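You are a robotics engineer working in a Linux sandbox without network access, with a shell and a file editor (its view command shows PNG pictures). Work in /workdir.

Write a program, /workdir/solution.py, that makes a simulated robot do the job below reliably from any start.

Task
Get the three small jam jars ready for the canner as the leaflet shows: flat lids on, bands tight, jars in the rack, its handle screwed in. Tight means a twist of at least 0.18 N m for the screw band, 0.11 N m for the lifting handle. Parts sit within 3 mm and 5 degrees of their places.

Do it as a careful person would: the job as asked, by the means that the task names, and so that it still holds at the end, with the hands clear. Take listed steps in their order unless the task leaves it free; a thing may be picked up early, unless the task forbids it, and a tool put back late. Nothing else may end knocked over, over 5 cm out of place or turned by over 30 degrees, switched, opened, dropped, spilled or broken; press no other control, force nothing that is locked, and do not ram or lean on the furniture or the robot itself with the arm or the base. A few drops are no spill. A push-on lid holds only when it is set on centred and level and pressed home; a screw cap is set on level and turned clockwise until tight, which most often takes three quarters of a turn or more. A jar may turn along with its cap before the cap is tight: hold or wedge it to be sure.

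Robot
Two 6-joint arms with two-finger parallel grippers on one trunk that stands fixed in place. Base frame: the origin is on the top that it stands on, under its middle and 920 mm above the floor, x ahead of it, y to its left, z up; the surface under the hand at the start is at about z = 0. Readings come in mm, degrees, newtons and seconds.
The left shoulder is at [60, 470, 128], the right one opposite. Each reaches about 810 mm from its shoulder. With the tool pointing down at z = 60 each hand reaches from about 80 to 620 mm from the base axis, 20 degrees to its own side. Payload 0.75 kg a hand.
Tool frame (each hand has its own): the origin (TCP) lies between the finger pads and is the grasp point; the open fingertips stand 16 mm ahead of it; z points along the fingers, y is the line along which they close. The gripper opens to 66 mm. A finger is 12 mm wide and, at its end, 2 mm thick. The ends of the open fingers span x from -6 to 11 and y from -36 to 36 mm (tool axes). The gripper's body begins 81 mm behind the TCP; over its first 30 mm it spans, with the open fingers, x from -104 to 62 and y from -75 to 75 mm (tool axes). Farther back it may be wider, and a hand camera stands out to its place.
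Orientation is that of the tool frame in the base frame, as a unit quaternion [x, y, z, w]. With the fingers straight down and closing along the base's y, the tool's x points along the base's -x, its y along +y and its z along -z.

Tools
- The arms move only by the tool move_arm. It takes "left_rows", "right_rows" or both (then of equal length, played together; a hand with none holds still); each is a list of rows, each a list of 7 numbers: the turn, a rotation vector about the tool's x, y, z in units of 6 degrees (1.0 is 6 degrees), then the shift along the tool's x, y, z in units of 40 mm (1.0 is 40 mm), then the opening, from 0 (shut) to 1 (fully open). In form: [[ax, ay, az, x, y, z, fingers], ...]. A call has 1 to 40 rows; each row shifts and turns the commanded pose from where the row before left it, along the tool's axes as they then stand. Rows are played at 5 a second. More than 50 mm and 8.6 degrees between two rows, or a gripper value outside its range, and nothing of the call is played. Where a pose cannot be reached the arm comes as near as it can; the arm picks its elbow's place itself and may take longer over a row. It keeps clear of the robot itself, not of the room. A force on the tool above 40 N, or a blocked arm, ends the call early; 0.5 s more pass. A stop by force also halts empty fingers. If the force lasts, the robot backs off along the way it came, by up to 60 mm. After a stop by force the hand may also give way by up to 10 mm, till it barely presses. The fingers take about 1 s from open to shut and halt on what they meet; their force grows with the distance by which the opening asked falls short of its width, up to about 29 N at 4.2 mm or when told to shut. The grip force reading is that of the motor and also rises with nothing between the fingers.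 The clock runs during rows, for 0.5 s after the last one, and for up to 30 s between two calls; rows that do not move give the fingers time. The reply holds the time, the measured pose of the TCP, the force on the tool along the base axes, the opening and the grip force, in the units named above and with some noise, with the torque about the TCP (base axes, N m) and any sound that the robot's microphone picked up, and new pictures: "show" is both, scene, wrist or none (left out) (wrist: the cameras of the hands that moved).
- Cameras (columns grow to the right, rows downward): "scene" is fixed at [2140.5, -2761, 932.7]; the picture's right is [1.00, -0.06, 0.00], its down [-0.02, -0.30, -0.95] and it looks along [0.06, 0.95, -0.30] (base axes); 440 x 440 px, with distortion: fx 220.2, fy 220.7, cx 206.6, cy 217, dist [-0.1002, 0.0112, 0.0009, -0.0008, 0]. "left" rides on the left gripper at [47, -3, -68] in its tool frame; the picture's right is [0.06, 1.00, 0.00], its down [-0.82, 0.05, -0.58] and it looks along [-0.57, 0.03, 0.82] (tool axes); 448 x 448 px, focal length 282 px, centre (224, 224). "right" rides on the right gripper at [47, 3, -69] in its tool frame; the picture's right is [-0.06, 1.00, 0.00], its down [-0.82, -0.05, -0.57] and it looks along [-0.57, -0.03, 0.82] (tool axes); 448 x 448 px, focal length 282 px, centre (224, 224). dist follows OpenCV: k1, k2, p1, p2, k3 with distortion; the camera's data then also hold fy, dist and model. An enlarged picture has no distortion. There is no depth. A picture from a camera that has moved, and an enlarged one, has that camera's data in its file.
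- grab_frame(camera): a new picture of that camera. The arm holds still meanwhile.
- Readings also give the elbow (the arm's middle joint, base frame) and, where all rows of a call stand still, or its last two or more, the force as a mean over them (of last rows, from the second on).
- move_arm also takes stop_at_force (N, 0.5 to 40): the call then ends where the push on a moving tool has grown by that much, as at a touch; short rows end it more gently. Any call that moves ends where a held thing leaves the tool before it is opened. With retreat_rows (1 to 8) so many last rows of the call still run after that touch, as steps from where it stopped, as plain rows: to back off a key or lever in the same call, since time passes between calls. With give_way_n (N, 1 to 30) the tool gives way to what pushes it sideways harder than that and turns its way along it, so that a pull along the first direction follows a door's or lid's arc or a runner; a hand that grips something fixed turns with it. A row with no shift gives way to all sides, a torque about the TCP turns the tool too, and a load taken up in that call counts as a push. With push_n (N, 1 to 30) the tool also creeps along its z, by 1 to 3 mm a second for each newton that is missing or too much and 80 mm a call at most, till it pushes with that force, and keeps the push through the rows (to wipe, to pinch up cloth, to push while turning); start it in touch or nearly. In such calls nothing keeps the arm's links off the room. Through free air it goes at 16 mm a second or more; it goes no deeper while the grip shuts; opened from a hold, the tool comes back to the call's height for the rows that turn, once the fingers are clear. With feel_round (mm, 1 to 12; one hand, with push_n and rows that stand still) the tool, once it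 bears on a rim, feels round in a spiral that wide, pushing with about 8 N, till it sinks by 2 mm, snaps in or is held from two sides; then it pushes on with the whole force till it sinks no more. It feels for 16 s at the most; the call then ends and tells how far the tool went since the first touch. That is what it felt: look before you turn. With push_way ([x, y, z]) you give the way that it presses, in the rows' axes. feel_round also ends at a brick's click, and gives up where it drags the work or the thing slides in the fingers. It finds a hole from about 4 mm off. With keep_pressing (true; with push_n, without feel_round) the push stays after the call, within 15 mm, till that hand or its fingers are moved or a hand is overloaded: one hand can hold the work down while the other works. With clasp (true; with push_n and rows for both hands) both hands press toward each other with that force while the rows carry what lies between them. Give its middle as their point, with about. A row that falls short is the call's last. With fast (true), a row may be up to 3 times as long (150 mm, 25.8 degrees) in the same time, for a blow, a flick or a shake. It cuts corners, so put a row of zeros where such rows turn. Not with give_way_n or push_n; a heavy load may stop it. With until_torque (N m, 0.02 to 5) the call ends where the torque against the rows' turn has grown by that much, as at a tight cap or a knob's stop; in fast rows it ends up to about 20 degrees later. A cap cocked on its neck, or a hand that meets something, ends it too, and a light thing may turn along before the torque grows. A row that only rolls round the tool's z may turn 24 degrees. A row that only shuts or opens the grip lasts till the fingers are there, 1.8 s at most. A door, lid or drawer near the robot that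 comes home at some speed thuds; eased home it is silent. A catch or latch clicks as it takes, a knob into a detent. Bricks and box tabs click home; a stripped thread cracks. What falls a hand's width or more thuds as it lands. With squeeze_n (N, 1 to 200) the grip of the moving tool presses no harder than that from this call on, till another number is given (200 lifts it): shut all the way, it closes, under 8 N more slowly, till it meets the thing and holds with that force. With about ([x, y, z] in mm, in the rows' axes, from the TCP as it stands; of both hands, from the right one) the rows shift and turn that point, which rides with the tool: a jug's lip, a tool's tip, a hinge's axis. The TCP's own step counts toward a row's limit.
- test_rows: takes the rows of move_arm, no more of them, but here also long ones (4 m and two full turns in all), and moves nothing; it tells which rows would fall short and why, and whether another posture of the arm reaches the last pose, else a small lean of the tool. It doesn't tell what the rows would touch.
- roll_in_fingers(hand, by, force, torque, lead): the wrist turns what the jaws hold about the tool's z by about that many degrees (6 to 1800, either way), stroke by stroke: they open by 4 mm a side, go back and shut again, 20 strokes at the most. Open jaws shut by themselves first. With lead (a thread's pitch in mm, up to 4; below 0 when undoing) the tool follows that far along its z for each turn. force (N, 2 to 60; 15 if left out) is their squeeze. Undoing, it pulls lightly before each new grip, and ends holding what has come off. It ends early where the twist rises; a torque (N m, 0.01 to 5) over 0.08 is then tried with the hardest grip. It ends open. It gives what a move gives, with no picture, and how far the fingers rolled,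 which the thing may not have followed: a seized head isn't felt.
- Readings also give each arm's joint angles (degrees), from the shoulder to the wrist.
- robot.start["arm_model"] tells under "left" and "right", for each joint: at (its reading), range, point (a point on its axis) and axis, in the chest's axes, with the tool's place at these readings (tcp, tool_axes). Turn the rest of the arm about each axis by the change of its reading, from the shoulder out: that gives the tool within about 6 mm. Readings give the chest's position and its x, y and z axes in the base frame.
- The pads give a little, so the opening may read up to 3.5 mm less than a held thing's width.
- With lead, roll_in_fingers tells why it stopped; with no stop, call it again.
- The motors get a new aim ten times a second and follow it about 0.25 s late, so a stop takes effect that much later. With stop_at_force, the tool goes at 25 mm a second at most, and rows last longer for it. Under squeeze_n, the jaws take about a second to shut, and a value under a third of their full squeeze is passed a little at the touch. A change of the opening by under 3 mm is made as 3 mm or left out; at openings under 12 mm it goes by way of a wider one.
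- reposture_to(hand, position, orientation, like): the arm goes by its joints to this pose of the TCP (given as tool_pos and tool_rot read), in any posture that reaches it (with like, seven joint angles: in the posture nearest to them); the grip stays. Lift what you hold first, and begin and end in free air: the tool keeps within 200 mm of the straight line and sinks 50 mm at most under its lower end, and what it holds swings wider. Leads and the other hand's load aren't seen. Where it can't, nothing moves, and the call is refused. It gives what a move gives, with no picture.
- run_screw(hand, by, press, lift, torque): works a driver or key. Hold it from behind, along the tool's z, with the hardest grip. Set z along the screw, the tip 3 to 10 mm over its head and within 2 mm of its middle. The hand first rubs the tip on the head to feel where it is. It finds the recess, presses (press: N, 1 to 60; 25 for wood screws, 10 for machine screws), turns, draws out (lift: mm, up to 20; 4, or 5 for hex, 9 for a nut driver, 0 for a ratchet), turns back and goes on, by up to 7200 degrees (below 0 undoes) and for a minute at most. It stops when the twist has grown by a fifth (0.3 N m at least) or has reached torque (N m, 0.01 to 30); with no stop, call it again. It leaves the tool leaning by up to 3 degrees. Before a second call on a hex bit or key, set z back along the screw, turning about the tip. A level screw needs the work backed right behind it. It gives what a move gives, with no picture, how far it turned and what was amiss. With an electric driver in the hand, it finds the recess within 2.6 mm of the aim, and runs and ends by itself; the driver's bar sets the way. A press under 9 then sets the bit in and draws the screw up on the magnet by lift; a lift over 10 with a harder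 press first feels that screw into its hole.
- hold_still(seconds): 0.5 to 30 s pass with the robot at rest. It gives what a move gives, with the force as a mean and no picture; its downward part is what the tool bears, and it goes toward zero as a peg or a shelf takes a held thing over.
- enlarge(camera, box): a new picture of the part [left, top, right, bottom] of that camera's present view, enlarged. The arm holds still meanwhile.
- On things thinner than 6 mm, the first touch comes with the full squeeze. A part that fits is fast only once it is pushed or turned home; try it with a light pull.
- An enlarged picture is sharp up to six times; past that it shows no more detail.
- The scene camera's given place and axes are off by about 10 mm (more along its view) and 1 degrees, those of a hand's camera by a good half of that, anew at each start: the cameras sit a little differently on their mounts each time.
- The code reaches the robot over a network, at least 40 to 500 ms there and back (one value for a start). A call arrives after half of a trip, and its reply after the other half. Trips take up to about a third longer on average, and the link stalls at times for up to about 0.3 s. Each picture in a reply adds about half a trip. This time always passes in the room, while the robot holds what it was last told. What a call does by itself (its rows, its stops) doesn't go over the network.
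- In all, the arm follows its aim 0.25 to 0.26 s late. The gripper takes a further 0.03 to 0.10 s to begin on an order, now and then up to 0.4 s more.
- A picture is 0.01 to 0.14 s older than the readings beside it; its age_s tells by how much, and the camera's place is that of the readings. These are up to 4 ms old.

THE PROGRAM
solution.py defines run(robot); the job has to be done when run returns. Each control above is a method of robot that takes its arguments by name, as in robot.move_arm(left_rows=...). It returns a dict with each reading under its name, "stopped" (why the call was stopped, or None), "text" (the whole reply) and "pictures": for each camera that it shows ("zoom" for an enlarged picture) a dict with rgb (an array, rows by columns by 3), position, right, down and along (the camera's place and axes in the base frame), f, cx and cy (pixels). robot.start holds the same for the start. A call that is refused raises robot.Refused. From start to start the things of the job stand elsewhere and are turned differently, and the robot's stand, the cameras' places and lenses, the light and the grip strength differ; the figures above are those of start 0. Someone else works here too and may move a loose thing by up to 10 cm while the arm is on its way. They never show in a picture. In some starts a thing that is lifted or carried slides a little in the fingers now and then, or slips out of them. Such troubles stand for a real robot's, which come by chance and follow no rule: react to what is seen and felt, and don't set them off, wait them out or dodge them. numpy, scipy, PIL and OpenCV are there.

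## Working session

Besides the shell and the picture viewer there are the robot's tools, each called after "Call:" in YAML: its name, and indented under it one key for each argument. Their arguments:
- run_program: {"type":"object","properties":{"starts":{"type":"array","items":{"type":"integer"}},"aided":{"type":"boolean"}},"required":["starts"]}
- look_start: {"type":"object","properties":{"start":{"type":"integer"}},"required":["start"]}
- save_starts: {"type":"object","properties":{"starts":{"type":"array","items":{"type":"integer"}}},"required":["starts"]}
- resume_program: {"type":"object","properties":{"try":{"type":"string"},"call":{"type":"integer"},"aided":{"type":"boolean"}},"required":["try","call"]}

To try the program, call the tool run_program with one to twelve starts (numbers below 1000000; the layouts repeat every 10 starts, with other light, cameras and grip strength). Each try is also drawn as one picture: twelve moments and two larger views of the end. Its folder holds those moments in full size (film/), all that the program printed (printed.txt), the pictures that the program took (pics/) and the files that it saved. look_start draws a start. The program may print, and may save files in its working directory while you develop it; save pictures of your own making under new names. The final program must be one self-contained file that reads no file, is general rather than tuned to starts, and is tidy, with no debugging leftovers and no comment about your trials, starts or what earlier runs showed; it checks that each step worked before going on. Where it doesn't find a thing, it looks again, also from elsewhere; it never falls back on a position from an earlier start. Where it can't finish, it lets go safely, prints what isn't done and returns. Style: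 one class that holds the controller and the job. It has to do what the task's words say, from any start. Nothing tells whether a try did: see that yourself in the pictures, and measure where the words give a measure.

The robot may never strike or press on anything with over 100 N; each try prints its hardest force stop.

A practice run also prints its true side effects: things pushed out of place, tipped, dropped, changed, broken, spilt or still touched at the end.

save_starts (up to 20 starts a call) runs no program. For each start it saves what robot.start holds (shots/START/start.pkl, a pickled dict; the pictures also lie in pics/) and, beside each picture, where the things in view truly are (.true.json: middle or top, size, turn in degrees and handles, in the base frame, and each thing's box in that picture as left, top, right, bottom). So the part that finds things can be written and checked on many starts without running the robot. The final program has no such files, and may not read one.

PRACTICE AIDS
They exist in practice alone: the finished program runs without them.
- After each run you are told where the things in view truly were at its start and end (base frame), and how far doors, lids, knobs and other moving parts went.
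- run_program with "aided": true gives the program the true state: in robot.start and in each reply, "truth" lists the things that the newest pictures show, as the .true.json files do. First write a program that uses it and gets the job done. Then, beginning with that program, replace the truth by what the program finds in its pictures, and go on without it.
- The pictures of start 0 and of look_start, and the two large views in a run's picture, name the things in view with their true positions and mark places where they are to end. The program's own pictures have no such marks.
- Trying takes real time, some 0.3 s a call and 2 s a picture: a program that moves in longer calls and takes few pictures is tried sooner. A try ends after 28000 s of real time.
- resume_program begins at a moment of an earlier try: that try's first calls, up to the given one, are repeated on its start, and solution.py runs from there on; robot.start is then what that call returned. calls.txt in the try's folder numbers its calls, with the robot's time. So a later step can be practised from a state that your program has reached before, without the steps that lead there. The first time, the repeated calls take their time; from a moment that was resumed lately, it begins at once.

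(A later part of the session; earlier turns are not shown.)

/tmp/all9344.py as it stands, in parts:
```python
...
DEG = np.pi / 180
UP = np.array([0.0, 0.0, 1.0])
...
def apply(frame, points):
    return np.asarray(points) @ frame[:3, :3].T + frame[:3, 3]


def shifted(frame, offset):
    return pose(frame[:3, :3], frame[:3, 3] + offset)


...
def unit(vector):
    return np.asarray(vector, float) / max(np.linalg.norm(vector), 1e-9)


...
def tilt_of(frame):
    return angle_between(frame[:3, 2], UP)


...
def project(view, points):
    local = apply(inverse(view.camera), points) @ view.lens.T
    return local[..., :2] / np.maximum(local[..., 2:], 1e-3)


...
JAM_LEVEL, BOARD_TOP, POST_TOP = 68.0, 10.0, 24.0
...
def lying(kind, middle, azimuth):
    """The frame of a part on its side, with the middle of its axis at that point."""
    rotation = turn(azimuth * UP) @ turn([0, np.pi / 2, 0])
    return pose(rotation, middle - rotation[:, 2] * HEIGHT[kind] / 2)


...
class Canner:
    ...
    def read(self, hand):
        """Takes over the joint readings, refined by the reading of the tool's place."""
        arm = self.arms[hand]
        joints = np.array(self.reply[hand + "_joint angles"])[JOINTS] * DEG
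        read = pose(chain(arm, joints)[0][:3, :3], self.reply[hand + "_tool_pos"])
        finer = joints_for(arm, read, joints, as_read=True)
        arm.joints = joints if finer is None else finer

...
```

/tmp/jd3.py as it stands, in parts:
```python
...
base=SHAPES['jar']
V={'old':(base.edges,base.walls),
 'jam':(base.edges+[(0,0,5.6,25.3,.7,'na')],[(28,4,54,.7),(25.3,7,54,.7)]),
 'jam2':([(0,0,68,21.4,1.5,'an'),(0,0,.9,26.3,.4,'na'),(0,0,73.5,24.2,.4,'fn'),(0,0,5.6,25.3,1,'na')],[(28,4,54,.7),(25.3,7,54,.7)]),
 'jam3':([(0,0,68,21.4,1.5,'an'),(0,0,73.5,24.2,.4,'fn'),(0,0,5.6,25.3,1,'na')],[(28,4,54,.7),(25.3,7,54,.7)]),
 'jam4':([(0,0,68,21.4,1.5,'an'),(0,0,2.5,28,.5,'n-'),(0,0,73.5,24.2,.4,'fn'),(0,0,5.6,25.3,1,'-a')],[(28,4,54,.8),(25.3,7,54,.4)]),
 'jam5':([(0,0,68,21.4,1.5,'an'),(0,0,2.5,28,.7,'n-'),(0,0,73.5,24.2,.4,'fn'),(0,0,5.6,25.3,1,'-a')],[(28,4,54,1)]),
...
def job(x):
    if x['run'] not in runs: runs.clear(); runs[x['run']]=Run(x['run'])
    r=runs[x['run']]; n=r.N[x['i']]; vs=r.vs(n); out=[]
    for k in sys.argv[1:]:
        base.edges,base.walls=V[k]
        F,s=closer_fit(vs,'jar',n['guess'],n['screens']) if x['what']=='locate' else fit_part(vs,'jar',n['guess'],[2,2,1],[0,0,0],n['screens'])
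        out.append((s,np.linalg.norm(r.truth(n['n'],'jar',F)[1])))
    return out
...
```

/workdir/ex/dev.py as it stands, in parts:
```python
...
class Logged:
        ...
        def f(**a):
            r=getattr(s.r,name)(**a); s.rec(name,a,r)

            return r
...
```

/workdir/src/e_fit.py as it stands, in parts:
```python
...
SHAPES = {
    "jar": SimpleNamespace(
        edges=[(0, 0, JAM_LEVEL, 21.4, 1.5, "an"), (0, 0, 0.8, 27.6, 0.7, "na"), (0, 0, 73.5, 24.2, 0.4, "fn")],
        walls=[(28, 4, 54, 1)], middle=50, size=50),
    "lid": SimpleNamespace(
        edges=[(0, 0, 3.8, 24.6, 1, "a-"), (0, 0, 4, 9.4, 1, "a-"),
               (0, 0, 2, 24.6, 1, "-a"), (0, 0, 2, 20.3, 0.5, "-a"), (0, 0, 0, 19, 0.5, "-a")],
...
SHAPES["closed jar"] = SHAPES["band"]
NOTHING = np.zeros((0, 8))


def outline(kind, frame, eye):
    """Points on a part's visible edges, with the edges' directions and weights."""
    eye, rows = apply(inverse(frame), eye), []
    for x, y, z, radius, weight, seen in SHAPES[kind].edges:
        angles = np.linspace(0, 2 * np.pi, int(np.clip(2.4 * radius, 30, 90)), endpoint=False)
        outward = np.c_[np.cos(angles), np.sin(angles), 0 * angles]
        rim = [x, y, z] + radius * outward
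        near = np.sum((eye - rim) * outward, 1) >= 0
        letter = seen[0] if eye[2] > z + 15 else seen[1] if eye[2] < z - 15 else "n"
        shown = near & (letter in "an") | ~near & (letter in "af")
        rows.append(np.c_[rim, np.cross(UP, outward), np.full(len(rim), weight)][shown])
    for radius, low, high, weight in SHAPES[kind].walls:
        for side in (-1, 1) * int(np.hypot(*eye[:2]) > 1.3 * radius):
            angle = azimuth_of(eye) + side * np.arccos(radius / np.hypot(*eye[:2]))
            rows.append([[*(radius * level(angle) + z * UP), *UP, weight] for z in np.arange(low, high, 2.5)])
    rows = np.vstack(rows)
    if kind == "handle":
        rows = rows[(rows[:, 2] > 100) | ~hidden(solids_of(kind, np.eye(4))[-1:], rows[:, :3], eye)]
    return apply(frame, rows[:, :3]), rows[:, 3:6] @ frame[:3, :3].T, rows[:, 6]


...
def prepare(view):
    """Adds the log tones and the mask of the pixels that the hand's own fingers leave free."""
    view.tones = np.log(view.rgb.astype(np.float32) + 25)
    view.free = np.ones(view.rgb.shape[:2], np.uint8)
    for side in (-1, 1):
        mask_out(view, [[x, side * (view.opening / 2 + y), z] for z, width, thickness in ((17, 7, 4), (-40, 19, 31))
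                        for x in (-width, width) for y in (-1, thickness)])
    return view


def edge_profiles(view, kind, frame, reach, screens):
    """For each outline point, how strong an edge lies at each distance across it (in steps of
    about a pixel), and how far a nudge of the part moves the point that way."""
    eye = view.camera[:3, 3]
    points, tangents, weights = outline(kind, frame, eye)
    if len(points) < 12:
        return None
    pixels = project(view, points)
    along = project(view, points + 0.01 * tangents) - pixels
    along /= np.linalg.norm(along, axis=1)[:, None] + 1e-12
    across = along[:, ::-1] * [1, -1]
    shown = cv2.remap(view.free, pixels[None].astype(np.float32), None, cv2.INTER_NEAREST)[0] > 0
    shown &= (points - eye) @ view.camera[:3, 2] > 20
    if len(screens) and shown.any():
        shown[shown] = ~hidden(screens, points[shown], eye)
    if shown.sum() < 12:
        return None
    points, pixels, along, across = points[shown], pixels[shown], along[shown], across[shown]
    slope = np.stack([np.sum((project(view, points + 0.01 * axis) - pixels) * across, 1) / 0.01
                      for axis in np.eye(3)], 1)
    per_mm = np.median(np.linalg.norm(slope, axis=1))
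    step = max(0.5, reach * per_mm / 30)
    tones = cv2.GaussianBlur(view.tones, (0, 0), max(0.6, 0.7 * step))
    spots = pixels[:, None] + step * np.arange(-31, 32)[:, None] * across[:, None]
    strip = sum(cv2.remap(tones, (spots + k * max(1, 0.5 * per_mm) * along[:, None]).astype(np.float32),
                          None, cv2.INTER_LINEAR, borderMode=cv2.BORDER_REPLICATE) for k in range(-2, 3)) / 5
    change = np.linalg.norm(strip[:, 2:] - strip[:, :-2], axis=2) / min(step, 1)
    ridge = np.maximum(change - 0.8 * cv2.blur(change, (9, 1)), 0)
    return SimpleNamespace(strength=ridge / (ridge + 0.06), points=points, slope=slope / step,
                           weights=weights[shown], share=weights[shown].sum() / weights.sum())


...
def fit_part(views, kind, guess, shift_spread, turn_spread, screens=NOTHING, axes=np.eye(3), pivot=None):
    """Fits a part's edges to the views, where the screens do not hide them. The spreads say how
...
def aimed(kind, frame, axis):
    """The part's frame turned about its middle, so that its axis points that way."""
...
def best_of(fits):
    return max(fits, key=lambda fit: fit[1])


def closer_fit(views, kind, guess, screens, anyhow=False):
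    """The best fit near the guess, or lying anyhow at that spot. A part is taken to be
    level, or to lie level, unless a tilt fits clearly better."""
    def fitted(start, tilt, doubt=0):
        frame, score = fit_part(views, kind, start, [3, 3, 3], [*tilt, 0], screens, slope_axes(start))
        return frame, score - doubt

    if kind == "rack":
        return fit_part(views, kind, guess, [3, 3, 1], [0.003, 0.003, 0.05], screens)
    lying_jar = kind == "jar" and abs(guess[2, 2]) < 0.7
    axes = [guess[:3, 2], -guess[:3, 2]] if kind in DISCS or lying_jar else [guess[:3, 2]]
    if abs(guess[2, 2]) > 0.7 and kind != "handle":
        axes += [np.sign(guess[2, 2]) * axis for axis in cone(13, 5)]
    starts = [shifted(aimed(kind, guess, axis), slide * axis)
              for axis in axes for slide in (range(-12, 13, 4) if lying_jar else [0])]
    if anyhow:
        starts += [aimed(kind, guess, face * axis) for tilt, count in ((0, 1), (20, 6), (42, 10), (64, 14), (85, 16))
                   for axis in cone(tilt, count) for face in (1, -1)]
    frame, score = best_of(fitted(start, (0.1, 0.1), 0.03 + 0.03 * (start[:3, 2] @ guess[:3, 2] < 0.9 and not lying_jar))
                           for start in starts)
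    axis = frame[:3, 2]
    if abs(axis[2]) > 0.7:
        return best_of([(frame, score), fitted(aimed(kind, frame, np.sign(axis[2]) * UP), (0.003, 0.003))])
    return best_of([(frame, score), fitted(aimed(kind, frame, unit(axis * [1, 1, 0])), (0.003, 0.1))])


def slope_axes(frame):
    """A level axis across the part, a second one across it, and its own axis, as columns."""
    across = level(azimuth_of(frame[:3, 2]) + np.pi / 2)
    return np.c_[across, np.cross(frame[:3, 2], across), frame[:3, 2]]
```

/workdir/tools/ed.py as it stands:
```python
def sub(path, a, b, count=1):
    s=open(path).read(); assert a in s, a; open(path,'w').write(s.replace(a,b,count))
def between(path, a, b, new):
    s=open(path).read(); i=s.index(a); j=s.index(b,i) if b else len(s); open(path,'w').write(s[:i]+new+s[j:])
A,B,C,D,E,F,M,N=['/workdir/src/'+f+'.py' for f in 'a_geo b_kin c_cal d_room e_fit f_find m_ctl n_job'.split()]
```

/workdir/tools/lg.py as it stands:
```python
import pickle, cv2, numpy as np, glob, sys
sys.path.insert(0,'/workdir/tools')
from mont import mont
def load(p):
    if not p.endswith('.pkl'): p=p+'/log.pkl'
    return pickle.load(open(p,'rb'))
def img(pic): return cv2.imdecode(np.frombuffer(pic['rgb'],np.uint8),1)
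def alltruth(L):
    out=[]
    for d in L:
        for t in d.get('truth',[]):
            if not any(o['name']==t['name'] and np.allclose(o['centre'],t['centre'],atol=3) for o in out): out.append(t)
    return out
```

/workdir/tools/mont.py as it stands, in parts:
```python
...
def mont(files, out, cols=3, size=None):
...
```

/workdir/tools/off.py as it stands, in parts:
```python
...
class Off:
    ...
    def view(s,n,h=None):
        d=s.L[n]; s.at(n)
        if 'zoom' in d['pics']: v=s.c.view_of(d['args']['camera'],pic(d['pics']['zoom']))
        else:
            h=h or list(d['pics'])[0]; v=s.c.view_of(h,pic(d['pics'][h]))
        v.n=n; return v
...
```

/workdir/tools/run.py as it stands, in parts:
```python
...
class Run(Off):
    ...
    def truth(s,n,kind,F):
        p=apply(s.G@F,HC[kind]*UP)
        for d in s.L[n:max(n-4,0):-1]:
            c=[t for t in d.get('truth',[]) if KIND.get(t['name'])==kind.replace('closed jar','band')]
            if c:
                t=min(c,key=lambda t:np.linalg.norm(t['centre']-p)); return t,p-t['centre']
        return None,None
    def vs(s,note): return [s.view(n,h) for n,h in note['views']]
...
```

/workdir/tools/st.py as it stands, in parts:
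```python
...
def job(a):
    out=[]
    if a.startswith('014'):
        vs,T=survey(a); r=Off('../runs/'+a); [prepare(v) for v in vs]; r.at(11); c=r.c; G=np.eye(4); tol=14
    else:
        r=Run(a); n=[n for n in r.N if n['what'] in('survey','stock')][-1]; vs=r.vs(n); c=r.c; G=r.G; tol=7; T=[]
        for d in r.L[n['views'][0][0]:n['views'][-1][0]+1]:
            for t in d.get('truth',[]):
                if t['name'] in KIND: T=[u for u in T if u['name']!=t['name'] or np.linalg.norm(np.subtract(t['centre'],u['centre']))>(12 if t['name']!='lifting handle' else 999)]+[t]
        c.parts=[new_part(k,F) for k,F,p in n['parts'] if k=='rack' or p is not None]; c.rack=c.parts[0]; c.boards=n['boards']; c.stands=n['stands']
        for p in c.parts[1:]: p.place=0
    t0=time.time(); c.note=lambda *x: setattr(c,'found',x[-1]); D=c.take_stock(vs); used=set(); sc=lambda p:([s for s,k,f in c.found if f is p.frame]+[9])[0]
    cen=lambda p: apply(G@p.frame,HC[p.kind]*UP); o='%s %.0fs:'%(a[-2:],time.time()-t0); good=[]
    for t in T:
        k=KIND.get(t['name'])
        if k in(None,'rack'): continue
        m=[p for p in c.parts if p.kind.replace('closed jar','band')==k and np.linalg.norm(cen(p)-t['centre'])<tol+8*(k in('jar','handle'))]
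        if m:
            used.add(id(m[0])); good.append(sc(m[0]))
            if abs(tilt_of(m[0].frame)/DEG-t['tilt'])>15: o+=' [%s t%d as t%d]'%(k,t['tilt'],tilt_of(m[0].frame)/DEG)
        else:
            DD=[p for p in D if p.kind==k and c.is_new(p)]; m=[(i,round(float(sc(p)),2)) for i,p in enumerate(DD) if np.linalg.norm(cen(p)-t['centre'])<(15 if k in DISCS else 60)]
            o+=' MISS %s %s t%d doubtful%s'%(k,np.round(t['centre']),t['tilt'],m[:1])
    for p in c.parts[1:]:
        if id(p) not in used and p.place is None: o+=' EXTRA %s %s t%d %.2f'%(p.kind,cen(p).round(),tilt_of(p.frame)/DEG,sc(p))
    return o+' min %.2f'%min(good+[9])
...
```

```bash
cd /workdir/tools && cat > /tmp/e4.py <<'E'
from ed import *
sub(E,'''    "lid": SimpleNamespace(
''','''    "jam": SimpleNamespace(    # of a jar on its side, whose glass hardly shows
        edges=[(0, 0, 5.6, 25.3, 1, "nn"), (0, 0, JAM_LEVEL, 21.4, 1, "nn")],
        walls=[(25.3, 7, 56, 0.7), (21.4, 62.5, JAM_LEVEL, 2)]),
    "lid": SimpleNamespace(
''')
sub(E,'''    eye = view.camera[:3, 3]
    points, tangents, weights = outline(kind, frame, eye)
''','''    eye, by_jam = view.camera[:3, 3], kind == "jar" and abs(frame[2, 2]) < 0.7
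    points, tangents, weights = outline("jam" if by_jam else kind, frame, eye)
''')
sub(E,'''    step = max(0.5, reach * per_mm / 30)
    tones = cv2.GaussianBlur(view.tones, (0, 0), max(0.6, 0.7 * step))
''','''    step = max(0.5, reach * per_mm / 30, by_jam * JS * per_mm)
    tones = cv2.GaussianBlur(view.purple if by_jam else view.tones, (0, 0), max(0.6, 0.7 * step, by_jam * JB))
''')
sub(E,'''    change = np.linalg.norm(strip[:, 2:] - strip[:, :-2], axis=2) / min(step, 1)''','''    change = np.linalg.norm(np.atleast_3d(strip[:, 2:] - strip[:, :-2]), axis=2) / min(step, 1)''')
sub(E,'''    view.free = np.ones''','''    view.purple = view.tones @ np.float32([1, -2, 1]) * JG
    view.free = np.ones''')
sub(E,'''NOTHING = np.zeros((0, 8))''','''NOTHING = np.zeros((0, 8))
JS, JB, JG = 0.3, 1.0, 1.0''')
E
PYTHONPATH=.:$PYTHONPATH python3 /tmp/e4.py
cat > /tmp/jd5.py <<'E'
import run
from run import *
import off
from multiprocessing import Pool
R=pickle.load(open('/tmp/jd.pkl','rb'))
ly=[x for x in R if x['gtilt']>45 and np.linalg.norm(x['gerr'])<15]
ng=[x for x in R if np.linalg.norm(x['gerr'])>40 and x['score']<.45][::12]+[x for x in R if x['gtilt']<45 and np.linalg.norm(x['gerr'])<15][::60]
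runs={}
def job(x):
    if x['run'] not in runs: runs.clear(); runs[x['run']]=Run(x['run'])
    r=runs[x['run']]; n=r.N[x['i']]; out=[]
    for k in sys.argv[1:]:
        off.JS,off.JB,off.JG=map(float,k.split(',')); vs=r.vs(n); g=n['guess']; o=0
        if abs(g[2,2])>.7: g=lying('jar',apply(g,38*UP)*[1,1,0]+28*UP,1.)
        if x['what']=='locate':
            fits=[]
            for ax in (g[:3,2],-g[:3,2]):
                fits.append(best_of([fit_part(vs,'jar',s,[3,3,4],[.1,.1,0],n['screens'],slope_axes(s)) for s in [shifted(aimed('jar',g,ax),d*ax) for d in(-5,5)]]))
            F,s=best_of(fits); o=min(f[1] for f in fits)
        else: F,s=fit_part(vs,'jar',g,[2,2,1],[0,0,0],n['screens'])
        d=r.truth(n['n'],'jar',F)[1]
        out.append((s,np.linalg.norm(d),s-o,d@F[:3,2],d[2],tilt_of(F)/DEG))
    return out
if __name__=='__main__':
  for name,X in(('lying',[x for x in ly if x['what']=='locate']),('lying confirm',[x for x in ly if x['what']!='locate']),('neg',ng)):
    O=np.array(Pool(2).map(job,X,4)); print(name,len(X))
    for j,k in enumerate(sys.argv[1:]): print('  ',k,np.percentile(O[:,j,0],[0,5,25,50,95,100]),'err',np.percentile(O[:,j,1],[50,75,95,100]),'margin',np.percentile(O[:,j,2],[0,10,50]),'bias',np.median(O[:,j,3:],0),O[:,j,5].std().round(1))
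    if name=='lying': print([(x['run'][-2:],x['i'],o.round(2).tolist()[-1][:3]) for x,o in zip(X,O) if o[-1,1]>2 or o[-1,0]<.42])
E
time PYTHONPATH=.:$PYTHONPATH OMP_NUM_THREADS=1 python3 /tmp/jd5.py 0.15,1,1 0.5,1,0.6 0.3,1,1 2>&1 | grep -v Warn
```

```text
lying 50
   0.15,1,1 [0.12 0.16 0.21 0.24 0.27 0.29] err [ 1.38  1.62  5.13 13.41] margin [0.   0.02 0.05] bias [-0.26 -0.73 88.48] 1.2
   0.5,1,0.6 [0.2  0.22 0.25 0.29 0.31 0.31] err [1.39 1.69 2.   6.64] margin [0.02 0.04 0.06] bias [-0.35 -0.78 88.39] 1.0
   0.3,1,1 [0.13 0.21 0.26 0.29 0.33 0.33] err [ 1.33  1.57  2.37 13.09] margin [0.01 0.04 0.06] bias [-0.34 -0.7  88.51] 0.9
[('56', 4, [0.29, 1.58, 0.07]), ('56', 43, [0.27, 1.13, 0.05]), ('56', 83, [0.31, 1.36, 0.09]), ('58', 71, [0.13, 13.09, 0.01]), ('58', 74, [0.15, 2.75, 0.02]), ('58', 103, [0.24, 1.19, 0.03]), ('58', 106, [0.21, 0.92, 0.01]), ('58', 135, [0.25, 1.02, 0.04]), ('59', 4, [0.33, 0.72, 0.08]), ('66', 4, [0.28, 1.49, 0.04]), ('66', 23, [0.29, 1.63, 0.04]), ('66', 42, [0.33, 1.57, 0.09]), ('69', 4, [0.33, 0.75, 0.09]), ('76', 4, [0.3, 1.86, 0.06]), ('76', 12, [0.27, 1.55, 0.07]), ('76', 48, [0.26, 1.86, 0.04]), ('76', 56, [0.28, 1.66, 0.07]), ('79', 4, [0.33, 0.5, 0.03]), ('79', 12, [0.31, 1.56, 0.05]), ('80', 64, [0.3, 0.48, 0.08]), ('80', 67, [0.29, 0.56, 0.06]), ('80', 76, [0.29, 0.9, 0.06]), ('80', 84, [0.31, 0.67, 0.08]), ('80', 92, [0.31, 1.43, 0.06]), ('80', 145, [0.28, 0.42, 0.06]), ('80', 148, [0.3, 0.48, 0.06]), ('80', 180, [0.28, 0.54, 0.07]), ('80', 183, [0.28, 0.53, 0.06]), ('80', 207, [0.3, 0.64, 0.07]), ('80', 210, [0.29, 0.66, 0.07]), ('80', 285, [0.29, 0.58, 0.06]), ('80', 288, [0.3, 0.8, 0.06]), ('80', 312, [0.31, 0.68, 0.09]), ('80', 315, [0.3, 0.61, 0.07]), ('85', 50, [0.32, 0.86, 0.08]), ('85', 91, [0.32, 1.48, 0.1]), ('86',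 4, [0.32, 1.9, 0.08]), ('86', 7, [0.28, 1.27, 0.05]), ('86', 42, [0.29, 1.57, 0.06]), ('86', 45, [0.31, 1.44, 0.08]), ('86', 53, [0.21, 6.69, 0.07]), ('89', 4, [0.33, 1.58, 0.08]), ('89', 32, [0.25, 1.3, 0.04]), ('89', 74, [0.28, 1.44, 0.09]), ('89', 116, [0.26, 1.57, 0.07]), ('89', 158, [0.24, 1.5, 0.04]), ('89', 200, [0.24, 1.76, 0.04]), ('89', 242, [0.23, 1.12, 0.04]), ('89', 284, [0.23, 1.64, 0.05]), ('89', 326, [0.23, 1.57, 0.04])]
lying confirm 28
   0.15,1,1 [0.2  0.21 0.23 0.25 0.29 0.33] err [1.76 2.63 4.44 5.3 ] margin [0.2  0.22 0.25] bias [-0.21 -1.41 88.81] 1.2
   0.5,1,0.6 [0.14 0.14 0.17 0.2  0.25 0.29] err [4.08 5.67 6.38 6.76] margin [0.14 0.15 0.2 ] bias [-2.13 -2.14 88.81] 1.2
   0.3,1,1 [0.21 0.22 0.25 0.27 0.3  0.34] err [1.81 2.8  4.54 5.32] margin [0.21 0.23 0.27] bias [-0.37 -1.5  88.81] 1.2
neg 18
   0.15,1,1 [0.03 0.04 0.06 0.08 0.16 0.18] err [ 45.64 174.43 287.82 510.46] margin [0.   0.   0.01] bias [  0.96 -16.73  90.  ] 6.7
   0.5,1,0.6 [0.02 0.02 0.05 0.09 0.18 0.18] err [ 47.61 174.85 289.39 510.53] margin [0.   0.   0.02] bias [ -2.02 -14.73  90.  ] 8.0
   0.3,1,1 [0.03 0.04 0.06 0.1  0.16 0.18] err [ 50.15 174.42 289.51 510.71] margin [0.   0.   0.01] bias [  1.81 -14.51  90.  ] 7.7
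real	0m31.443s
user	0m55.651s
sys	0m2.329s
```

```bash
cd /workdir/tools && cat > /tmp/jd6.py <<'E'
from run import *
ims=[]
for run,i in (('027_start80',67),('023_start58',71),('023_start58',103),('027_start86',53)):
    r=Run(run); n=r.N[i]; vs=r.vs(n)
    F,s=closer_fit(vs,'jar',n['guess'],n['screens']); t,d=r.truth(n['n'],'jar',F); print(run,i,s,d,F[:3,2])
    for v in vs:
        im=cv2.cvtColor(np.clip(v.purple*200+70,0,255).astype(np.uint8),cv2.COLOR_GRAY2BGR); [cv2.circle(im,tuple(p.round().astype(int)),1,(0,255,0),-1) for p in project(v,outline('jam',F,v.camera[:3,3])[0])[::2]]; ims.append(im)
mont(ims,'../v/a.png',4,448)
E
PYTHONPATH=.:$PYTHONPATH OMP_NUM_THREADS=1 python3 /tmp/jd6.py
```

```text
027_start80 67 0.26272838716900093 [-0.54  0.14 -0.07] [0.63 0.78 0.03]
023_start58 71 0.2237831278595653 [ 0.37 -1.23 -1.46] [0.97 0.23 0.05]
023_start58 103 0.25002743217601114 [ 0.3  -0.87 -1.07] [0.98 0.22 0.  ]
027_start86 53 0.24913746585375182 [ 0.67  1.82 -0.63] [ 0.01 -1.    0.01]
```

View /workdir/v/a.png

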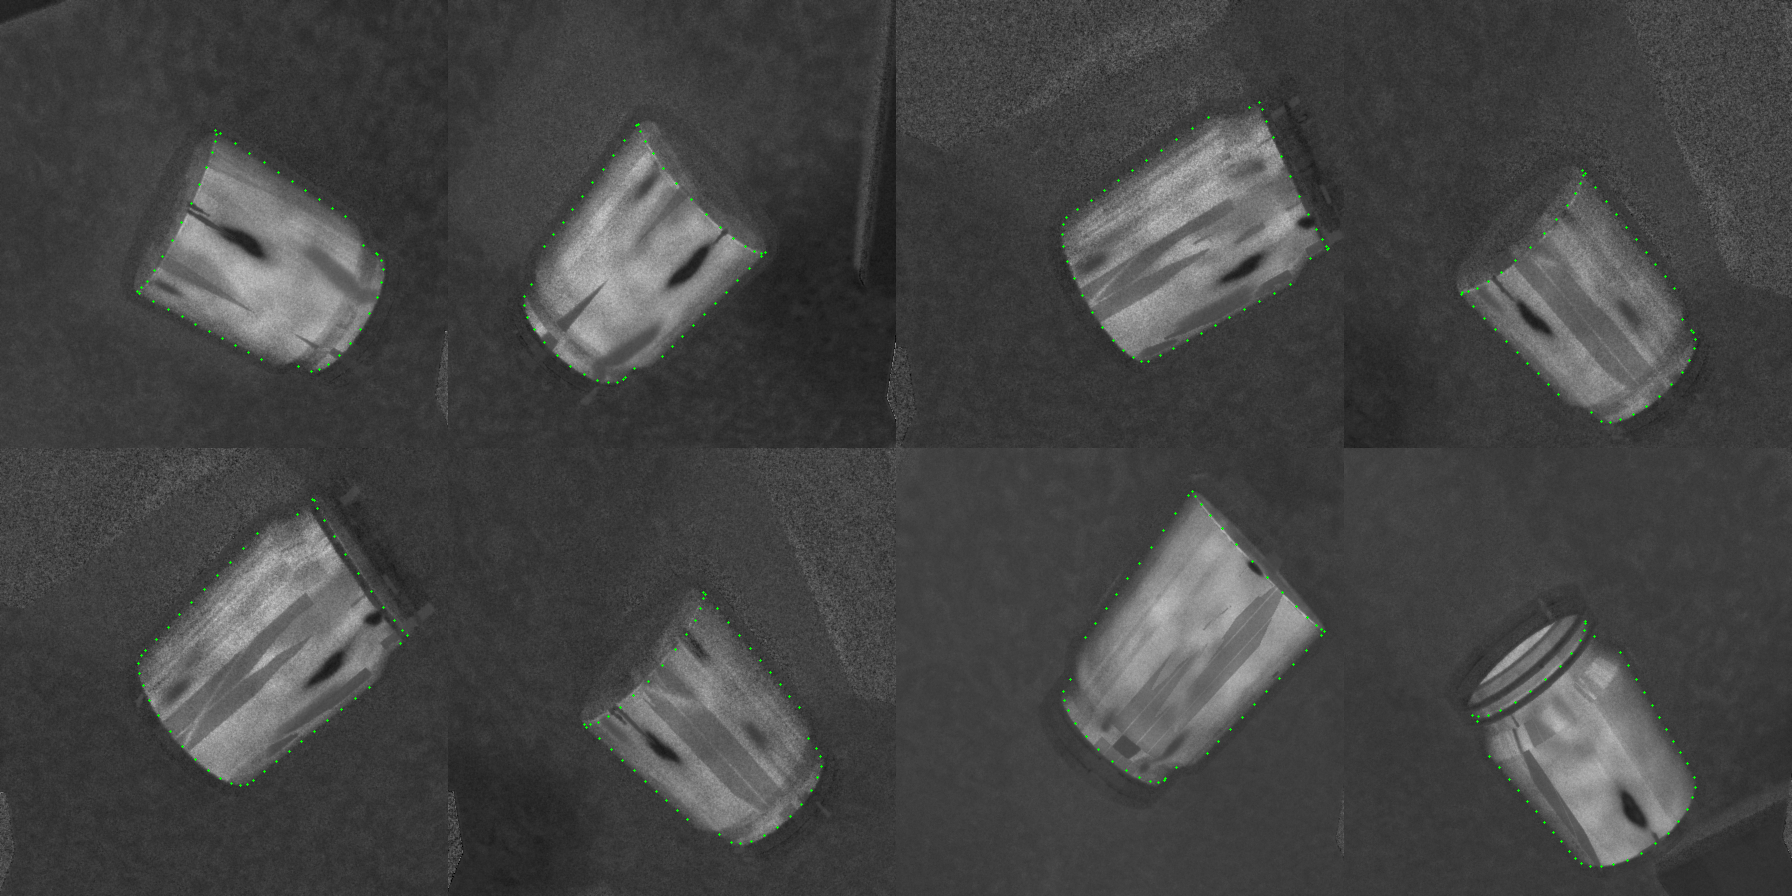

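```bash
cd /workdir/tools && cat > /tmp/e5.py <<'E'
from ed import *
sub(E,'''    view.purple = view.tones @ np.float32([1, -2, 1]) * JG
''','''    purple = cv2.GaussianBlur(view.tones @ np.float32([1, -2, 1]), (0, 0), JB)
    view.purple = np.clip((purple - float(np.percentile(purple, 35)) - JO) / JG, 0, 1)
''')
sub(E,'''max(0.6, 0.7 * step, by_jam * JB))''','''max(0.6, 0.7 * step))''')
sub(E,'JS, JB, JG = 0.3, 1.0, 1.0','JS, JB, JG, JO = 0.3, 1.0, 0.15, 0.05')
sub('/tmp/jd5.py','off.JS,off.JB,off.JG=','off.JS,off.JB,off.JG,off.JO=')
E
PYTHONPATH=.:$PYTHONPATH python3 /tmp/e5.py;  time PYTHONPATH=.:$PYTHONPATH OMP_NUM_THREADS=1 python3 /tmp/jd5.py 0.15,1,0.15,0.05 0.25,1,0.1,0.05 0.25,1.5,0.1,0.08 0.4,1,0.15,0.05  0.25,1,0.15,0.05 2>&1 | grep -v Warn
```

```text
lying 50
   0.15,1,0.15,0.05 [0.3  0.31 0.35 0.37 0.53 0.6 ] err [1.38 2.27 5.9  6.22] margin [0.   0.01 0.05] bias [-0.33 -0.81 88.35] 1.1
   0.25,1,0.1,0.05 [0.32 0.33 0.35 0.4  0.56 0.66] err [1.39 2.08 5.95 6.19] margin [0.   0.02 0.06] bias [-0.37 -0.81 87.87] 1.5
   0.25,1.5,0.1,0.08 [0.29 0.3  0.32 0.35 0.43 0.54] err [1.73 4.96 6.4  9.2 ] margin [0.   0.   0.03] bias [-0.37 -1.05 88.28] 1.6
   0.4,1,0.15,0.05 [0.33 0.35 0.43 0.45 0.6  0.66] err [1.68 2.3  6.37 7.6 ] margin [0.   0.03 0.07] bias [-0.36 -1.1  87.73] 1.1
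   0.25,1,0.15,0.05 [0.32 0.33 0.36 0.39 0.53 0.62] err [1.55 2.29 6.31 8.85] margin [0.   0.02 0.05] bias [-0.4  -0.94 87.72] 1.3
[('56', 4, [0.4, 1.96, 0.05]), ('56', 43, [0.37, 6.03, 0.02]), ('56', 83, [0.39, 1.52, 0.05]), ('58', 71, [0.38, 5.66, 0.14]), ('58', 74, [0.43, 5.06, 0.11]), ('58', 103, [0.43, 7.25, 0.06]), ('58', 106, [0.35, 6.47, 0.02]), ('58', 135, [0.35, 5.23, 0.01]), ('66', 4, [0.4, 2.31, 0.05]), ('66', 23, [0.39, 2.43, 0.05]), ('66', 42, [0.35, 1.84, 0.05]), ('76', 4, [0.37, 2.26, 0.03]), ('76', 12, [0.32, 6.12, 0.01]), ('76', 48, [0.32, 5.88, 0.01]), ('76', 56, [0.33, 8.85, 0.0]), ('80', 64, [0.37, 0.45, 0.05]), ('80', 67, [0.37, 0.46, 0.04]), ('80', 76, [0.38, 1.13, 0.04]), ('80', 145, [0.34, 0.44, 0.04]), ('80', 148, [0.39, 0.44, 0.07]), ('80', 180, [0.33, 0.45, 0.02]), ('80', 183, [0.36, 0.4, 0.06]), ('80', 207, [0.37, 0.67, 0.03]), ('80', 210, [0.34, 0.6, 0.03]), ('80', 285, [0.36, 0.55, 0.03]), ('80', 288, [0.37, 0.77, 0.04]), ('80', 312, [0.41, 0.56, 0.09]), ('80', 315, [0.38, 0.68, 0.04]), ('85', 50, [0.42, 1.14, 0.08]), ('86', 4, [0.45, 2.42, 0.09]), ('86', 7, [0.38, 5.85, 0.02]), ('86', 42, [0.36, 1.58, 0.05]), ('86', 45, [0.4, 1.47, 0.09]), ('86', 53, [0.34, 1.4, 0.0]), ('89', 242, [0.4, 1.1, 0.03]), ('89', 284, [0.39, 1.58, 0.04]), ('89', 326, [0.4, 1.72, 0.05])]
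lying confirm 28
   0.15,1,0.15,0.05 [0.1  0.28 0.37 0.46 0.52 0.56] err [ 3.72  4.83  7.73 11.  ] margin [0.1  0.31 0.46] bias [-0.55 -2.19 88.81] 1.2
   0.25,1,0.1,0.05 [0.14 0.22 0.37 0.5  0.59 0.62] err [4.1  5.12 9.3  9.97] margin [0.14 0.27 0.5 ] bias [-0.34 -2.4  88.81] 1.2
   0.25,1.5,0.1,0.08 [0.   0.19 0.29 0.36 0.43 0.48] err [ 4.13  5.81  8.37 12.38] margin [0.   0.2  0.36] bias [-0.12 -2.49 88.81] 1.2
   0.4,1,0.15,0.05 [0.05 0.29 0.38 0.48 0.59 0.6 ] err [ 4.95  5.61  8.13 13.42] margin [0.05 0.32 0.48] bias [-2.33 -3.72 88.81] 1.2
   0.25,1,0.15,0.05 [0.1  0.28 0.37 0.46 0.53 0.56] err [ 3.75  4.83  7.73 11.  ] margin [0.1  0.31 0.46] bias [-0.56 -2.23 88.81] 1.2
neg 18
   0.15,1,0.15,0.05 [-0.    0.    0.11  0.14  0.2   0.21] err [ 50.44 174.64 289.02 509.78] margin [-0.    0.    0.02] bias [  2.66 -14.54  92.13] 8.1
   0.25,1,0.1,0.05 [-0.    0.    0.14  0.16  0.22  0.22] err [ 50.51 175.44 288.34 510.4 ] margin [-0.    0.    0.01] bias [ -0.41 -14.64  90.  ] 9.2
   0.25,1.5,0.1,0.08 [-0.   -0.    0.05  0.13  0.18  0.19] err [ 49.86 175.88 290.47 509.8 ] margin [-0.    0.    0.01] bias [  0.72 -16.32  90.  ] 9.8
   0.4,1,0.15,0.05 [0.   0.   0.12 0.16 0.24 0.26] err [ 50.32 174.9  287.03 510.17] margin [0.   0.   0.02] bias [  0.68 -15.97  91.89] 9.2
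   0.25,1,0.15,0.05 [-0.    0.    0.11  0.14  0.21  0.21] err [ 50.52 176.27 288.28 510.15] margin [-0.    0.    0.01] bias [  0.31 -16.14  90.  ] 9.2
real	0m48.426s
user	1m29.016s
sys	0m2.066s
```

```bash
cd /workdir/tools && cat > /tmp/e6.py <<'E'
from ed import *
sub(E,'''    purple = cv2.GaussianBlur(view.tones @ np.float32([1, -2, 1]), (0, 0), JB)
    view.purple = np.clip((purple - float(np.percentile(purple, 35)) - JO) / JG, 0, 1)
''','''    view.purple = np.dstack([view.tones @ np.float32([1, -2, 1]) * JG, view.tones.mean(2) * JO])
''')
sub(E,'''max(0.6, 0.7 * step))''','''max(0.6, 0.7 * step, by_jam * JB))''')
E
PYTHONPATH=.:$PYTHONPATH python3 /tmp/e6.py;  time PYTHONPATH=.:$PYTHONPATH OMP_NUM_THREADS=1 python3 /tmp/jd5.py 0.3,1,3,0 0.3,1,5,0 0.3,1,2,1 0.3,1,2,2 0.2,1,3,2 0.2,1,3,3  0.3,1,3,2 2>&1 | grep -v Warn | cut -c1-600
```

```text
lying 50
   0.3,1,3,0 [0.28 0.39 0.45 0.48 0.52 0.54] err [1.34 1.64 1.87 3.06] margin [0.01 0.06 0.1 ] bias [-0.45 -0.71 88.55] 0.5
   0.3,1,5,0 [0.33 0.47 0.53 0.57 0.61 0.64] err [1.35 1.65 1.87 4.04] margin [0.02 0.06 0.11] bias [-0.47 -0.73 88.58] 0.6
   0.3,1,2,1 [0.36 0.38 0.47 0.48 0.55 0.57] err [1.19 1.54 2.34 2.92] margin [0.   0.04 0.1 ] bias [-0.45 -0.45 88.47] 0.5
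   0.3,1,2,2 [0.42 0.44 0.51 0.55 0.63 0.65] err [1.16 1.45 2.77 6.52] margin [0.02 0.05 0.1 ] bias [-0.44 -0.33 88.46] 0.9
   0.2,1,3,2 [0.42 0.46 0.54 0.57 0.63 0.65] err [1.07 1.42 3.61 5.35] margin [0.01 0.06 0.1 ] bias [-0.44 -0.31 88.46] 0.8
   0.2,1,3,3 [0.46 0.5  0.58 0.61 0.67 0.69] err [1.05 1.37 3.66 6.53] margin [0.01 0.06 0.1 ] bias [-0.36 -0.31 88.42] 0.7
   0.3,1,3,2 [0.44 0.47 0.56 0.58 0.65 0.67] err [1.08 1.4  2.39 6.53] margin [0.01 0.05 0.11] bias [-0.44 -0.38 88.44] 0.9
[('58', 71, [0.45, 2.73, 0.01]), ('58', 74, [0.47, 2.88, 0.13]), ('86', 53, [0.44, 6.53, 0.01])]
lying confirm 28
   0.3,1,3,0 [0.38 0.4  0.45 0.47 0.51 0.51] err [2.15 3.1  4.67 5.21] margin [0.38 0.42 0.47] bias [-0.35 -1.59 88.81] 1.2
   0.3,1,5,0 [0.46 0.5  0.54 0.57 0.61 0.61] err [2.14 3.02 4.69 5.16] margin [0.46 0.51 0.57] bias [-0.35 -1.59 88.81] 1.2
   0.3,1,2,1 [0.41 0.43 0.47 0.52 0.58 0.6 ] err [1.54 3.38 6.13 6.76] margin [0.41 0.45 0.52] bias [-0.54 -1.29 88.81] 1.2
   0.3,1,2,2 [0.47 0.51 0.56 0.6  0.68 0.71] err [1.57 3.34 6.18 6.55] margin [0.47 0.52 0.6 ] bias [-0.58 -1.35 88.81] 1.2
   0.2,1,3,2 [0.51 0.53 0.58 0.63 0.7  0.71] err [1.56 3.23 6.1  6.76] margin [0.51 0.55 0.63] bias [-0.59 -1.27 88.81] 1.2
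   0.2,1,3,3 [0.54 0.58 0.61 0.66 0.75 0.77] err [1.57 3.27 6.14 6.67] margin [0.54 0.58 0.66] bias [-0.6  -1.34 88.81] 1.2
   0.3,1,3,2 [0.51 0.54 0.58 0.63 0.7  0.72] err [1.88 3.42 6.21 6.61] margin [0.51 0.55 0.63] bias [-0.69 -1.45 88.81] 1.2
neg 18
   0.3,1,3,0 [0.08 0.09 0.14 0.2  0.26 0.3 ] err [ 47.87 174.67 291.   509.67] margin [0.   0.01 0.02] bias [  1.15 -15.64  91.17] 6.9
   0.3,1,5,0 [0.12 0.13 0.19 0.25 0.32 0.33] err [ 50.73 174.55 287.75 509.64] margin [0.   0.01 0.02] bias [  0.58 -14.69  90.17] 8.6
   0.3,1,2,1 [0.12 0.15 0.2  0.25 0.31 0.31] err [ 45.41 178.63 291.48 511.29] margin [0.   0.01 0.03] bias [  1.37 -14.22  90.  ] 8.8
   0.3,1,2,2 [0.2  0.2  0.26 0.31 0.38 0.38] err [ 48.74 174.82 288.56 511.26] margin [0.   0.01 0.02] bias [ -1.97 -13.21  89.26] 7.8
   0.2,1,3,2 [0.19 0.21 0.26 0.3  0.36 0.39] err [ 45.33 178.66 286.55 511.23] margin [0.   0.   0.03] bias [  0.53 -14.24  90.  ] 9.3
   0.2,1,3,3 [0.23 0.25 0.31 0.34 0.42 0.44] err [ 45.73 178.73 288.75 511.28] margin [0.   0.   0.02] bias [  0.56 -15.57  89.74] 7.9
   0.3,1,3,2 [0.2  0.21 0.27 0.32 0.37 0.39] err [ 47.05 175.16 288.28 511.05] margin [0.   0.01 0.03] bias [  3.16 -13.69  90.  ] 8.4
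real	1m15.132s
user	2m20.796s
sys	0m2.187s
```

```bash
cd /workdir/tools && cat > /tmp/e7.py <<'E'
from ed import *
sub(E,'''outline("jam" if by_jam else kind, frame, eye)''','''outline("lying jar" if by_jam else kind, frame, eye)''')
sub(E,'''    "jam": Simple''','''    "lying jar": Simple''')
s=open('/tmp/jd5.py').read()
s=s.replace("off.JS,off.JB,off.JG,off.JO=map(float,k.split(','));","off.JS,off.JB,off.JG,off.JO=map(float,k.split(',')[:4]); SHAPES['lying jar'].edges,SHAPES['lying jar'].walls=V[k.split(',')[4]];")
s=s.replace("runs={}","""V={'a':([(0,0,5.6,25.3,1,'nn'),(0,0,68,21.4,1,'an'),(0,0,73.5,24.2,.4,'fn')],[(25.3,7,56,.6),(21.4,62.5,68,2),(28,4,54,.6)]),
'b':([(0,0,5.6,25.3,1,'nn'),(0,0,68,21.4,1.3,'nn'),(0,0,73.5,24.2,.4,'fn'),(0,0,1,26.5,.5,'nf')],[(25.3,7,56,.6),(21.4,62.5,68,2),(28,4,54,.6)]),
'c':([(0,0,5.6,25.3,1,'nn'),(0,0,68,21.4,1.3,'nn')],[(25.3,7,56,.6),(21.4,62.5,68,2),(28,4,54,.6)]),
}
runs={}""")
s=s.replace("F,s=best_of(fits); o=min(f[1] for f in fits)","F,s=best_of(fits); o=min(f[1] for f in fits); st=aimed('jar',F,unit(F[:3,2]*[1,1,0])); F=fit_part(vs,'jar',st,[3,3,3],[.003,.1,0],n['screens'],slope_axes(st))[0]")
open('/tmp/jd5.py','w').write(s)
E
PYTHONPATH=.:$PYTHONPATH python3 /tmp/e7.py;  time PYTHONPATH=.:$PYTHONPATH OMP_NUM_THREADS=1 python3 /tmp/jd5.py 0.2,1,3,1.5,a 0.2,1,3,1.5,b 0.2,1,3,1.5,c 0.2,1,3,1,a 0.3,1,4,1,c 0.3,1,3,1.5,a 2>&1 | grep -v Warn | cut -c1-600
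```

```text
lying 50
   0.2,1,3,1.5,a [0.31 0.4  0.49 0.51 0.57 0.58] err [1.16 1.35 1.81 3.6 ] margin [0.01 0.07 0.13] bias [-0.71 -0.28 89.43] 0.2
   0.2,1,3,1.5,b [0.36 0.39 0.45 0.48 0.55 0.57] err [1.16 1.49 1.89 4.56] margin [0.01 0.05 0.1 ] bias [-0.63 -0.33 89.49] 0.2
   0.2,1,3,1.5,c [0.36 0.41 0.52 0.54 0.59 0.6 ] err [1.21 1.51 1.94 4.38] margin [0.01 0.04 0.11] bias [-0.69 -0.22 89.47] 0.2
   0.2,1,3,1,a [0.34 0.35 0.45 0.47 0.53 0.54] err [1.17 1.37 1.82 4.1 ] margin [0.02 0.06 0.12] bias [-0.74 -0.36 89.41] 0.2
   0.3,1,4,1,c [0.41 0.43 0.53 0.55 0.6  0.61] err [1.23 1.53 1.85 1.98] margin [0.01 0.05 0.12] bias [-0.75 -0.45 89.59] 0.1
   0.3,1,3,1.5,a [0.38 0.4  0.51 0.52 0.59 0.6 ] err [1.24 1.43 1.81 4.29] margin [0.03 0.05 0.14] bias [-0.8  -0.48 89.54] 0.1
[('58', 71, [0.38, 4.29, 0.03]), ('58', 74, [0.38, 1.72, 0.03]), ('58', 106, [0.4, 0.71, 0.08]), ('58', 135, [0.4, 1.06, 0.05])]
lying confirm 28
   0.2,1,3,1.5,a [0.44 0.45 0.52 0.55 0.64 0.66] err [1.   1.27 2.46 4.53] margin [0.44 0.48 0.55] bias [-0.38 -0.2  88.81] 1.2
   0.2,1,3,1.5,b [0.34 0.42 0.49 0.53 0.61 0.62] err [1.11 2.7  5.56 6.54] margin [0.34 0.46 0.53] bias [-0.39 -0.49 88.81] 1.2
   0.2,1,3,1.5,c [0.44 0.46 0.52 0.55 0.65 0.66] err [1.02 1.71 5.9  7.46] margin [0.44 0.47 0.55] bias [-0.3  -0.33 88.81] 1.2
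   0.2,1,3,1,a [0.41 0.41 0.48 0.51 0.58 0.6 ] err [1.02 1.23 2.47 4.52] margin [0.41 0.44 0.51] bias [-0.33 -0.32 88.81] 1.2
   0.3,1,4,1,c [0.44 0.47 0.53 0.55 0.63 0.63] err [1.18 1.67 3.9  7.61] margin [0.44 0.48 0.55] bias [-0.35 -0.49 88.81] 1.2
   0.3,1,3,1.5,a [0.44 0.47 0.53 0.56 0.64 0.66] err [0.95 1.22 2.21 4.56] margin [0.44 0.5  0.56] bias [-0.33 -0.22 88.81] 1.2
neg 18
   0.2,1,3,1.5,a [0.17 0.18 0.2  0.25 0.31 0.34] err [ 47.46 176.51 289.92 511.44] margin [0.   0.   0.02] bias [  3.82 -12.94  90.  ] 0.1
   0.2,1,3,1.5,b [0.16 0.17 0.21 0.25 0.3  0.33] err [ 48.8  176.72 295.8  520.39] margin [0.   0.   0.03] bias [  0.56 -14.3   90.  ] 0.1
   0.2,1,3,1.5,c [0.16 0.18 0.22 0.28 0.32 0.35] err [ 45.47 176.44 289.8  514.39] margin [0.   0.   0.02] bias [  0.55 -13.25  89.99] 0.1
   0.2,1,3,1,a [0.14 0.15 0.18 0.22 0.29 0.29] err [ 46.56 177.21 291.69 511.37] margin [0.   0.   0.02] bias [ -1.19 -14.12  89.98] 0.1
   0.3,1,4,1,c [0.13 0.17 0.2  0.28 0.33 0.33] err [ 47.2  176.65 291.06 511.73] margin [0.01 0.01 0.02] bias [  0.72 -12.75  90.  ] 0.1
   0.3,1,3,1.5,a [0.17 0.18 0.21 0.25 0.32 0.33] err [ 47.34 176.51 292.48 511.31] margin [0.   0.01 0.04] bias [  4.71 -12.39  90.02] 0.1
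real	2m3.874s
user	3m24.018s
sys	0m2.783s
```

```bash
cd /workdir/tools && cat > /tmp/e8.py <<'E'
from ed import *
between(E,'''    "lying jar": Simple''','''    "lid": Simple''','''    "lying jar": SimpleNamespace(    # goes more by its jam, for the glass hardly shows
        edges=[(0, 0, 5, 25.3, 1, "nn"), (0, 0, JAM_LEVEL - 0.5, 21.4, 1, "an"), (0, 0, 73, 24.2, 0.4, "fn")],
        walls=[(25.3, 7, 56, 0.6), (21.4, 62.5, JAM_LEVEL, 2), (28, 4, 54, 0.6)]),
''')
between(E,'''    view.purple =''','''    view.free = np.ones''','')
between(E,'''JS, JB''','''

def outline''','''JAM_TONES = np.array([[4, -8, 4], [0.5, 0.5, 0.5]])    # how purple and how bright, from the log tones
''')
sub(E,'''view.camera[:3, 3], kind == "jar" and abs(frame[2, 2]) < 0.7
''','''view.camera[:3, 3], is_lying_jar(kind, frame)
''')
sub(E,'''def outline(''','''def is_lying_jar(kind, frame):
    return kind == "jar" and abs(float(frame[2, 2])) < 0.7


def outline(''')
sub(E,'''by_jam * JS * per_mm)''','''0.3 * per_mm * by_jam)''')
sub(E,'''    tones = cv2.GaussianBlur(view.purple if by_jam else view.tones, (0, 0), max(0.6, 0.7 * step, by_jam * JB))
''','''    tones = cv2.transform(view.tones, JAM_TONES) if by_jam else view.tones
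    tones = cv2.GaussianBlur(tones, (0, 0), max(0.6, 0.7 * step, by_jam))
''')
sub(E,'''np.atleast_3d(strip[:, 2:] - strip[:, :-2])''','''strip[:, 2:] - strip[:, :-2]''')
sub(E,'''    lying_jar = kind == "jar" and abs(guess[2, 2]) < 0.7
''','''    lying_jar = is_lying_jar(kind, guess)
''')
sub(E,'''(range(-12, 13, 4) if lying_jar else [0])''','''((-8, 0, 8) if lying_jar else [0])''')
sub(E,'''    frame, score = best_of(fitted(start, (0.1, 0.1), 0.03 + 0.03 * (start[:3, 2] @ guess[:3, 2] < 0.9 and not lying_jar))
                           for start in starts)
''','''    doubts = [0.03 if lying_jar or start[:3, 2] @ guess[:3, 2] > 0.9 else 0.06 for start in starts]
    frame, score = best_of(fitted(start, (0.1, 0.1), doubt) for start, doubt in zip(starts, doubts))
''')
s=open('/tmp/jd3.py').read()
s=s.replace("base.edges,base.walls=V[k]\n        ","")
open('/tmp/jd3.py','w').write(s)
s=open('/workdir/tools/st.py').read()
s=s.replace("[s for s,k,f in c.found if f is p.frame]","[s for s,k,f in c.found if f is p.frame]")
E
PYTHONPATH=.:$PYTHONPATH python3 /tmp/e8.py; sed -n '/^def is_lying/,/^def mask_out/p' ../src/e_fit.py | head -8; time PYTHONPATH=.:$PYTHONPATH OMP_NUM_THREADS=1 python3 /tmp/jd3.py new 2>&1 | grep -v Warn
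```

```text
def is_lying_jar(kind, frame):
    return kind == "jar" and abs(float(frame[2, 2])) < 0.7


def outline(kind, frame, eye):
    """Points on a part's visible edges, with the edges' directions and weights."""
    eye, rows = apply(inverse(frame), eye), []
    for x, y, z, radius, weight, seen in SHAPES[kind].edges:
multiprocessing.pool.RemoteTraceback: 
"""
Traceback (most recent call last):
  File "/tmp/jd3.py", line 21, in job
    F,s=closer_fit(vs,'jar',n['guess'],n['screens']) if x['what']=='locate' else fit_part(vs,'jar',n['guess'],[2,2,1],[0,0,0],n['screens'])
        ~~~~~~~~~~^^^^^^^^^^^^^^^^^^^^^^^^^^^^^^^^^^
  File "/tmp/all9648.py", line 666, in closer_fit
    frame, score = best_of(fitted(start, (0.1, 0.1), doubt) for start, doubt in zip(starts, doubts))
                   ~~~~~~~^^^^^^^^^^^^^^^^^^^^^^^^^^^^^^^^^^^^^^^^^^^^^^^^^^^^^^^^^^^^^^^^^^^^^^^^^^
  File "/tmp/all9648.py", line 644, in best_of
    return max(fits, key=lambda fit: fit[1])
  File "/tmp/all9648.py", line 666, in <genexpr>
    frame, score = best_of(fitted(start, (0.1, 0.1), doubt) for start, doubt in zip(starts, doubts))
                           ~~~~~~^^^^^^^^^^^^^^^^^^^^^^^^^^
  File "/tmp/all9648.py", line 651, in fitted
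    frame, score = fit_part(views, kind, start, [3, 3, 3], [*tilt, 0], screens, slope_axes(start))
                   ~~~~~~~~^^^^^^^^^^^^^^^^^^^^^^^^^^^^^^^^^^^^^^^^^^^^^^^^^^^^^^^^^^^^^^^^^^^^^^^
  File "/tmp/all9648.py", line 612, in fit_part
    profiles = [p for p in (edge_profiles(view, kind, frame, reach, screens) for view in views) if p]
                           ^^^^^^^^^^^^^^^^^^^^^^^^^^^^^^^^^^^^^^^^^^^^^^^^^^^^^^^^^^^^^^^^^^^^
  File "/tmp/all9648.py", line 612, in <genexpr>
    profiles = [p for p in (edge_profiles(view, kind, frame, reach, screens) for view in views) if p]
                            ~~~~~~~~~~~~~^^^^^^^^^^^^^^^^^^^^^^^^^^^^^^^^^^^
  File "/tmp/all9648.py", line 573, in edge_profiles
    tones = cv2.GaussianBlur(tones, (0, 0), max(0.6, 0.7 * step, by_jam))
cv2.error: OpenCV(4.12.0) :-1: error: (-5:Bad argument) in function 'GaussianBlur'
> Overload resolution failed:
>  - Argument 'sigmaX' must be double, not bool
>  - Argument 'sigmaX' must be double, not bool

"""

The above exception was the direct cause of the following exception:

Traceback (most recent call last):
  File "/tmp/jd3.py", line 26, in <module>
    O=np.array(Pool(2).map(job,X,4)); print(name,len(X))
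               ~~~~~~~~~~~^^^^^^^^^
cv2.error: OpenCV(4.12.0) :-1: error: (-5:Bad argument) in function 'GaussianBlur'
> Overload resolution failed:
>  - Argument 'sigmaX' must be double, not bool
>  - Argument 'sigmaX' must be double, not bool

real	0m1.997s
user	0m1.793s
sys	0m0.799s
```

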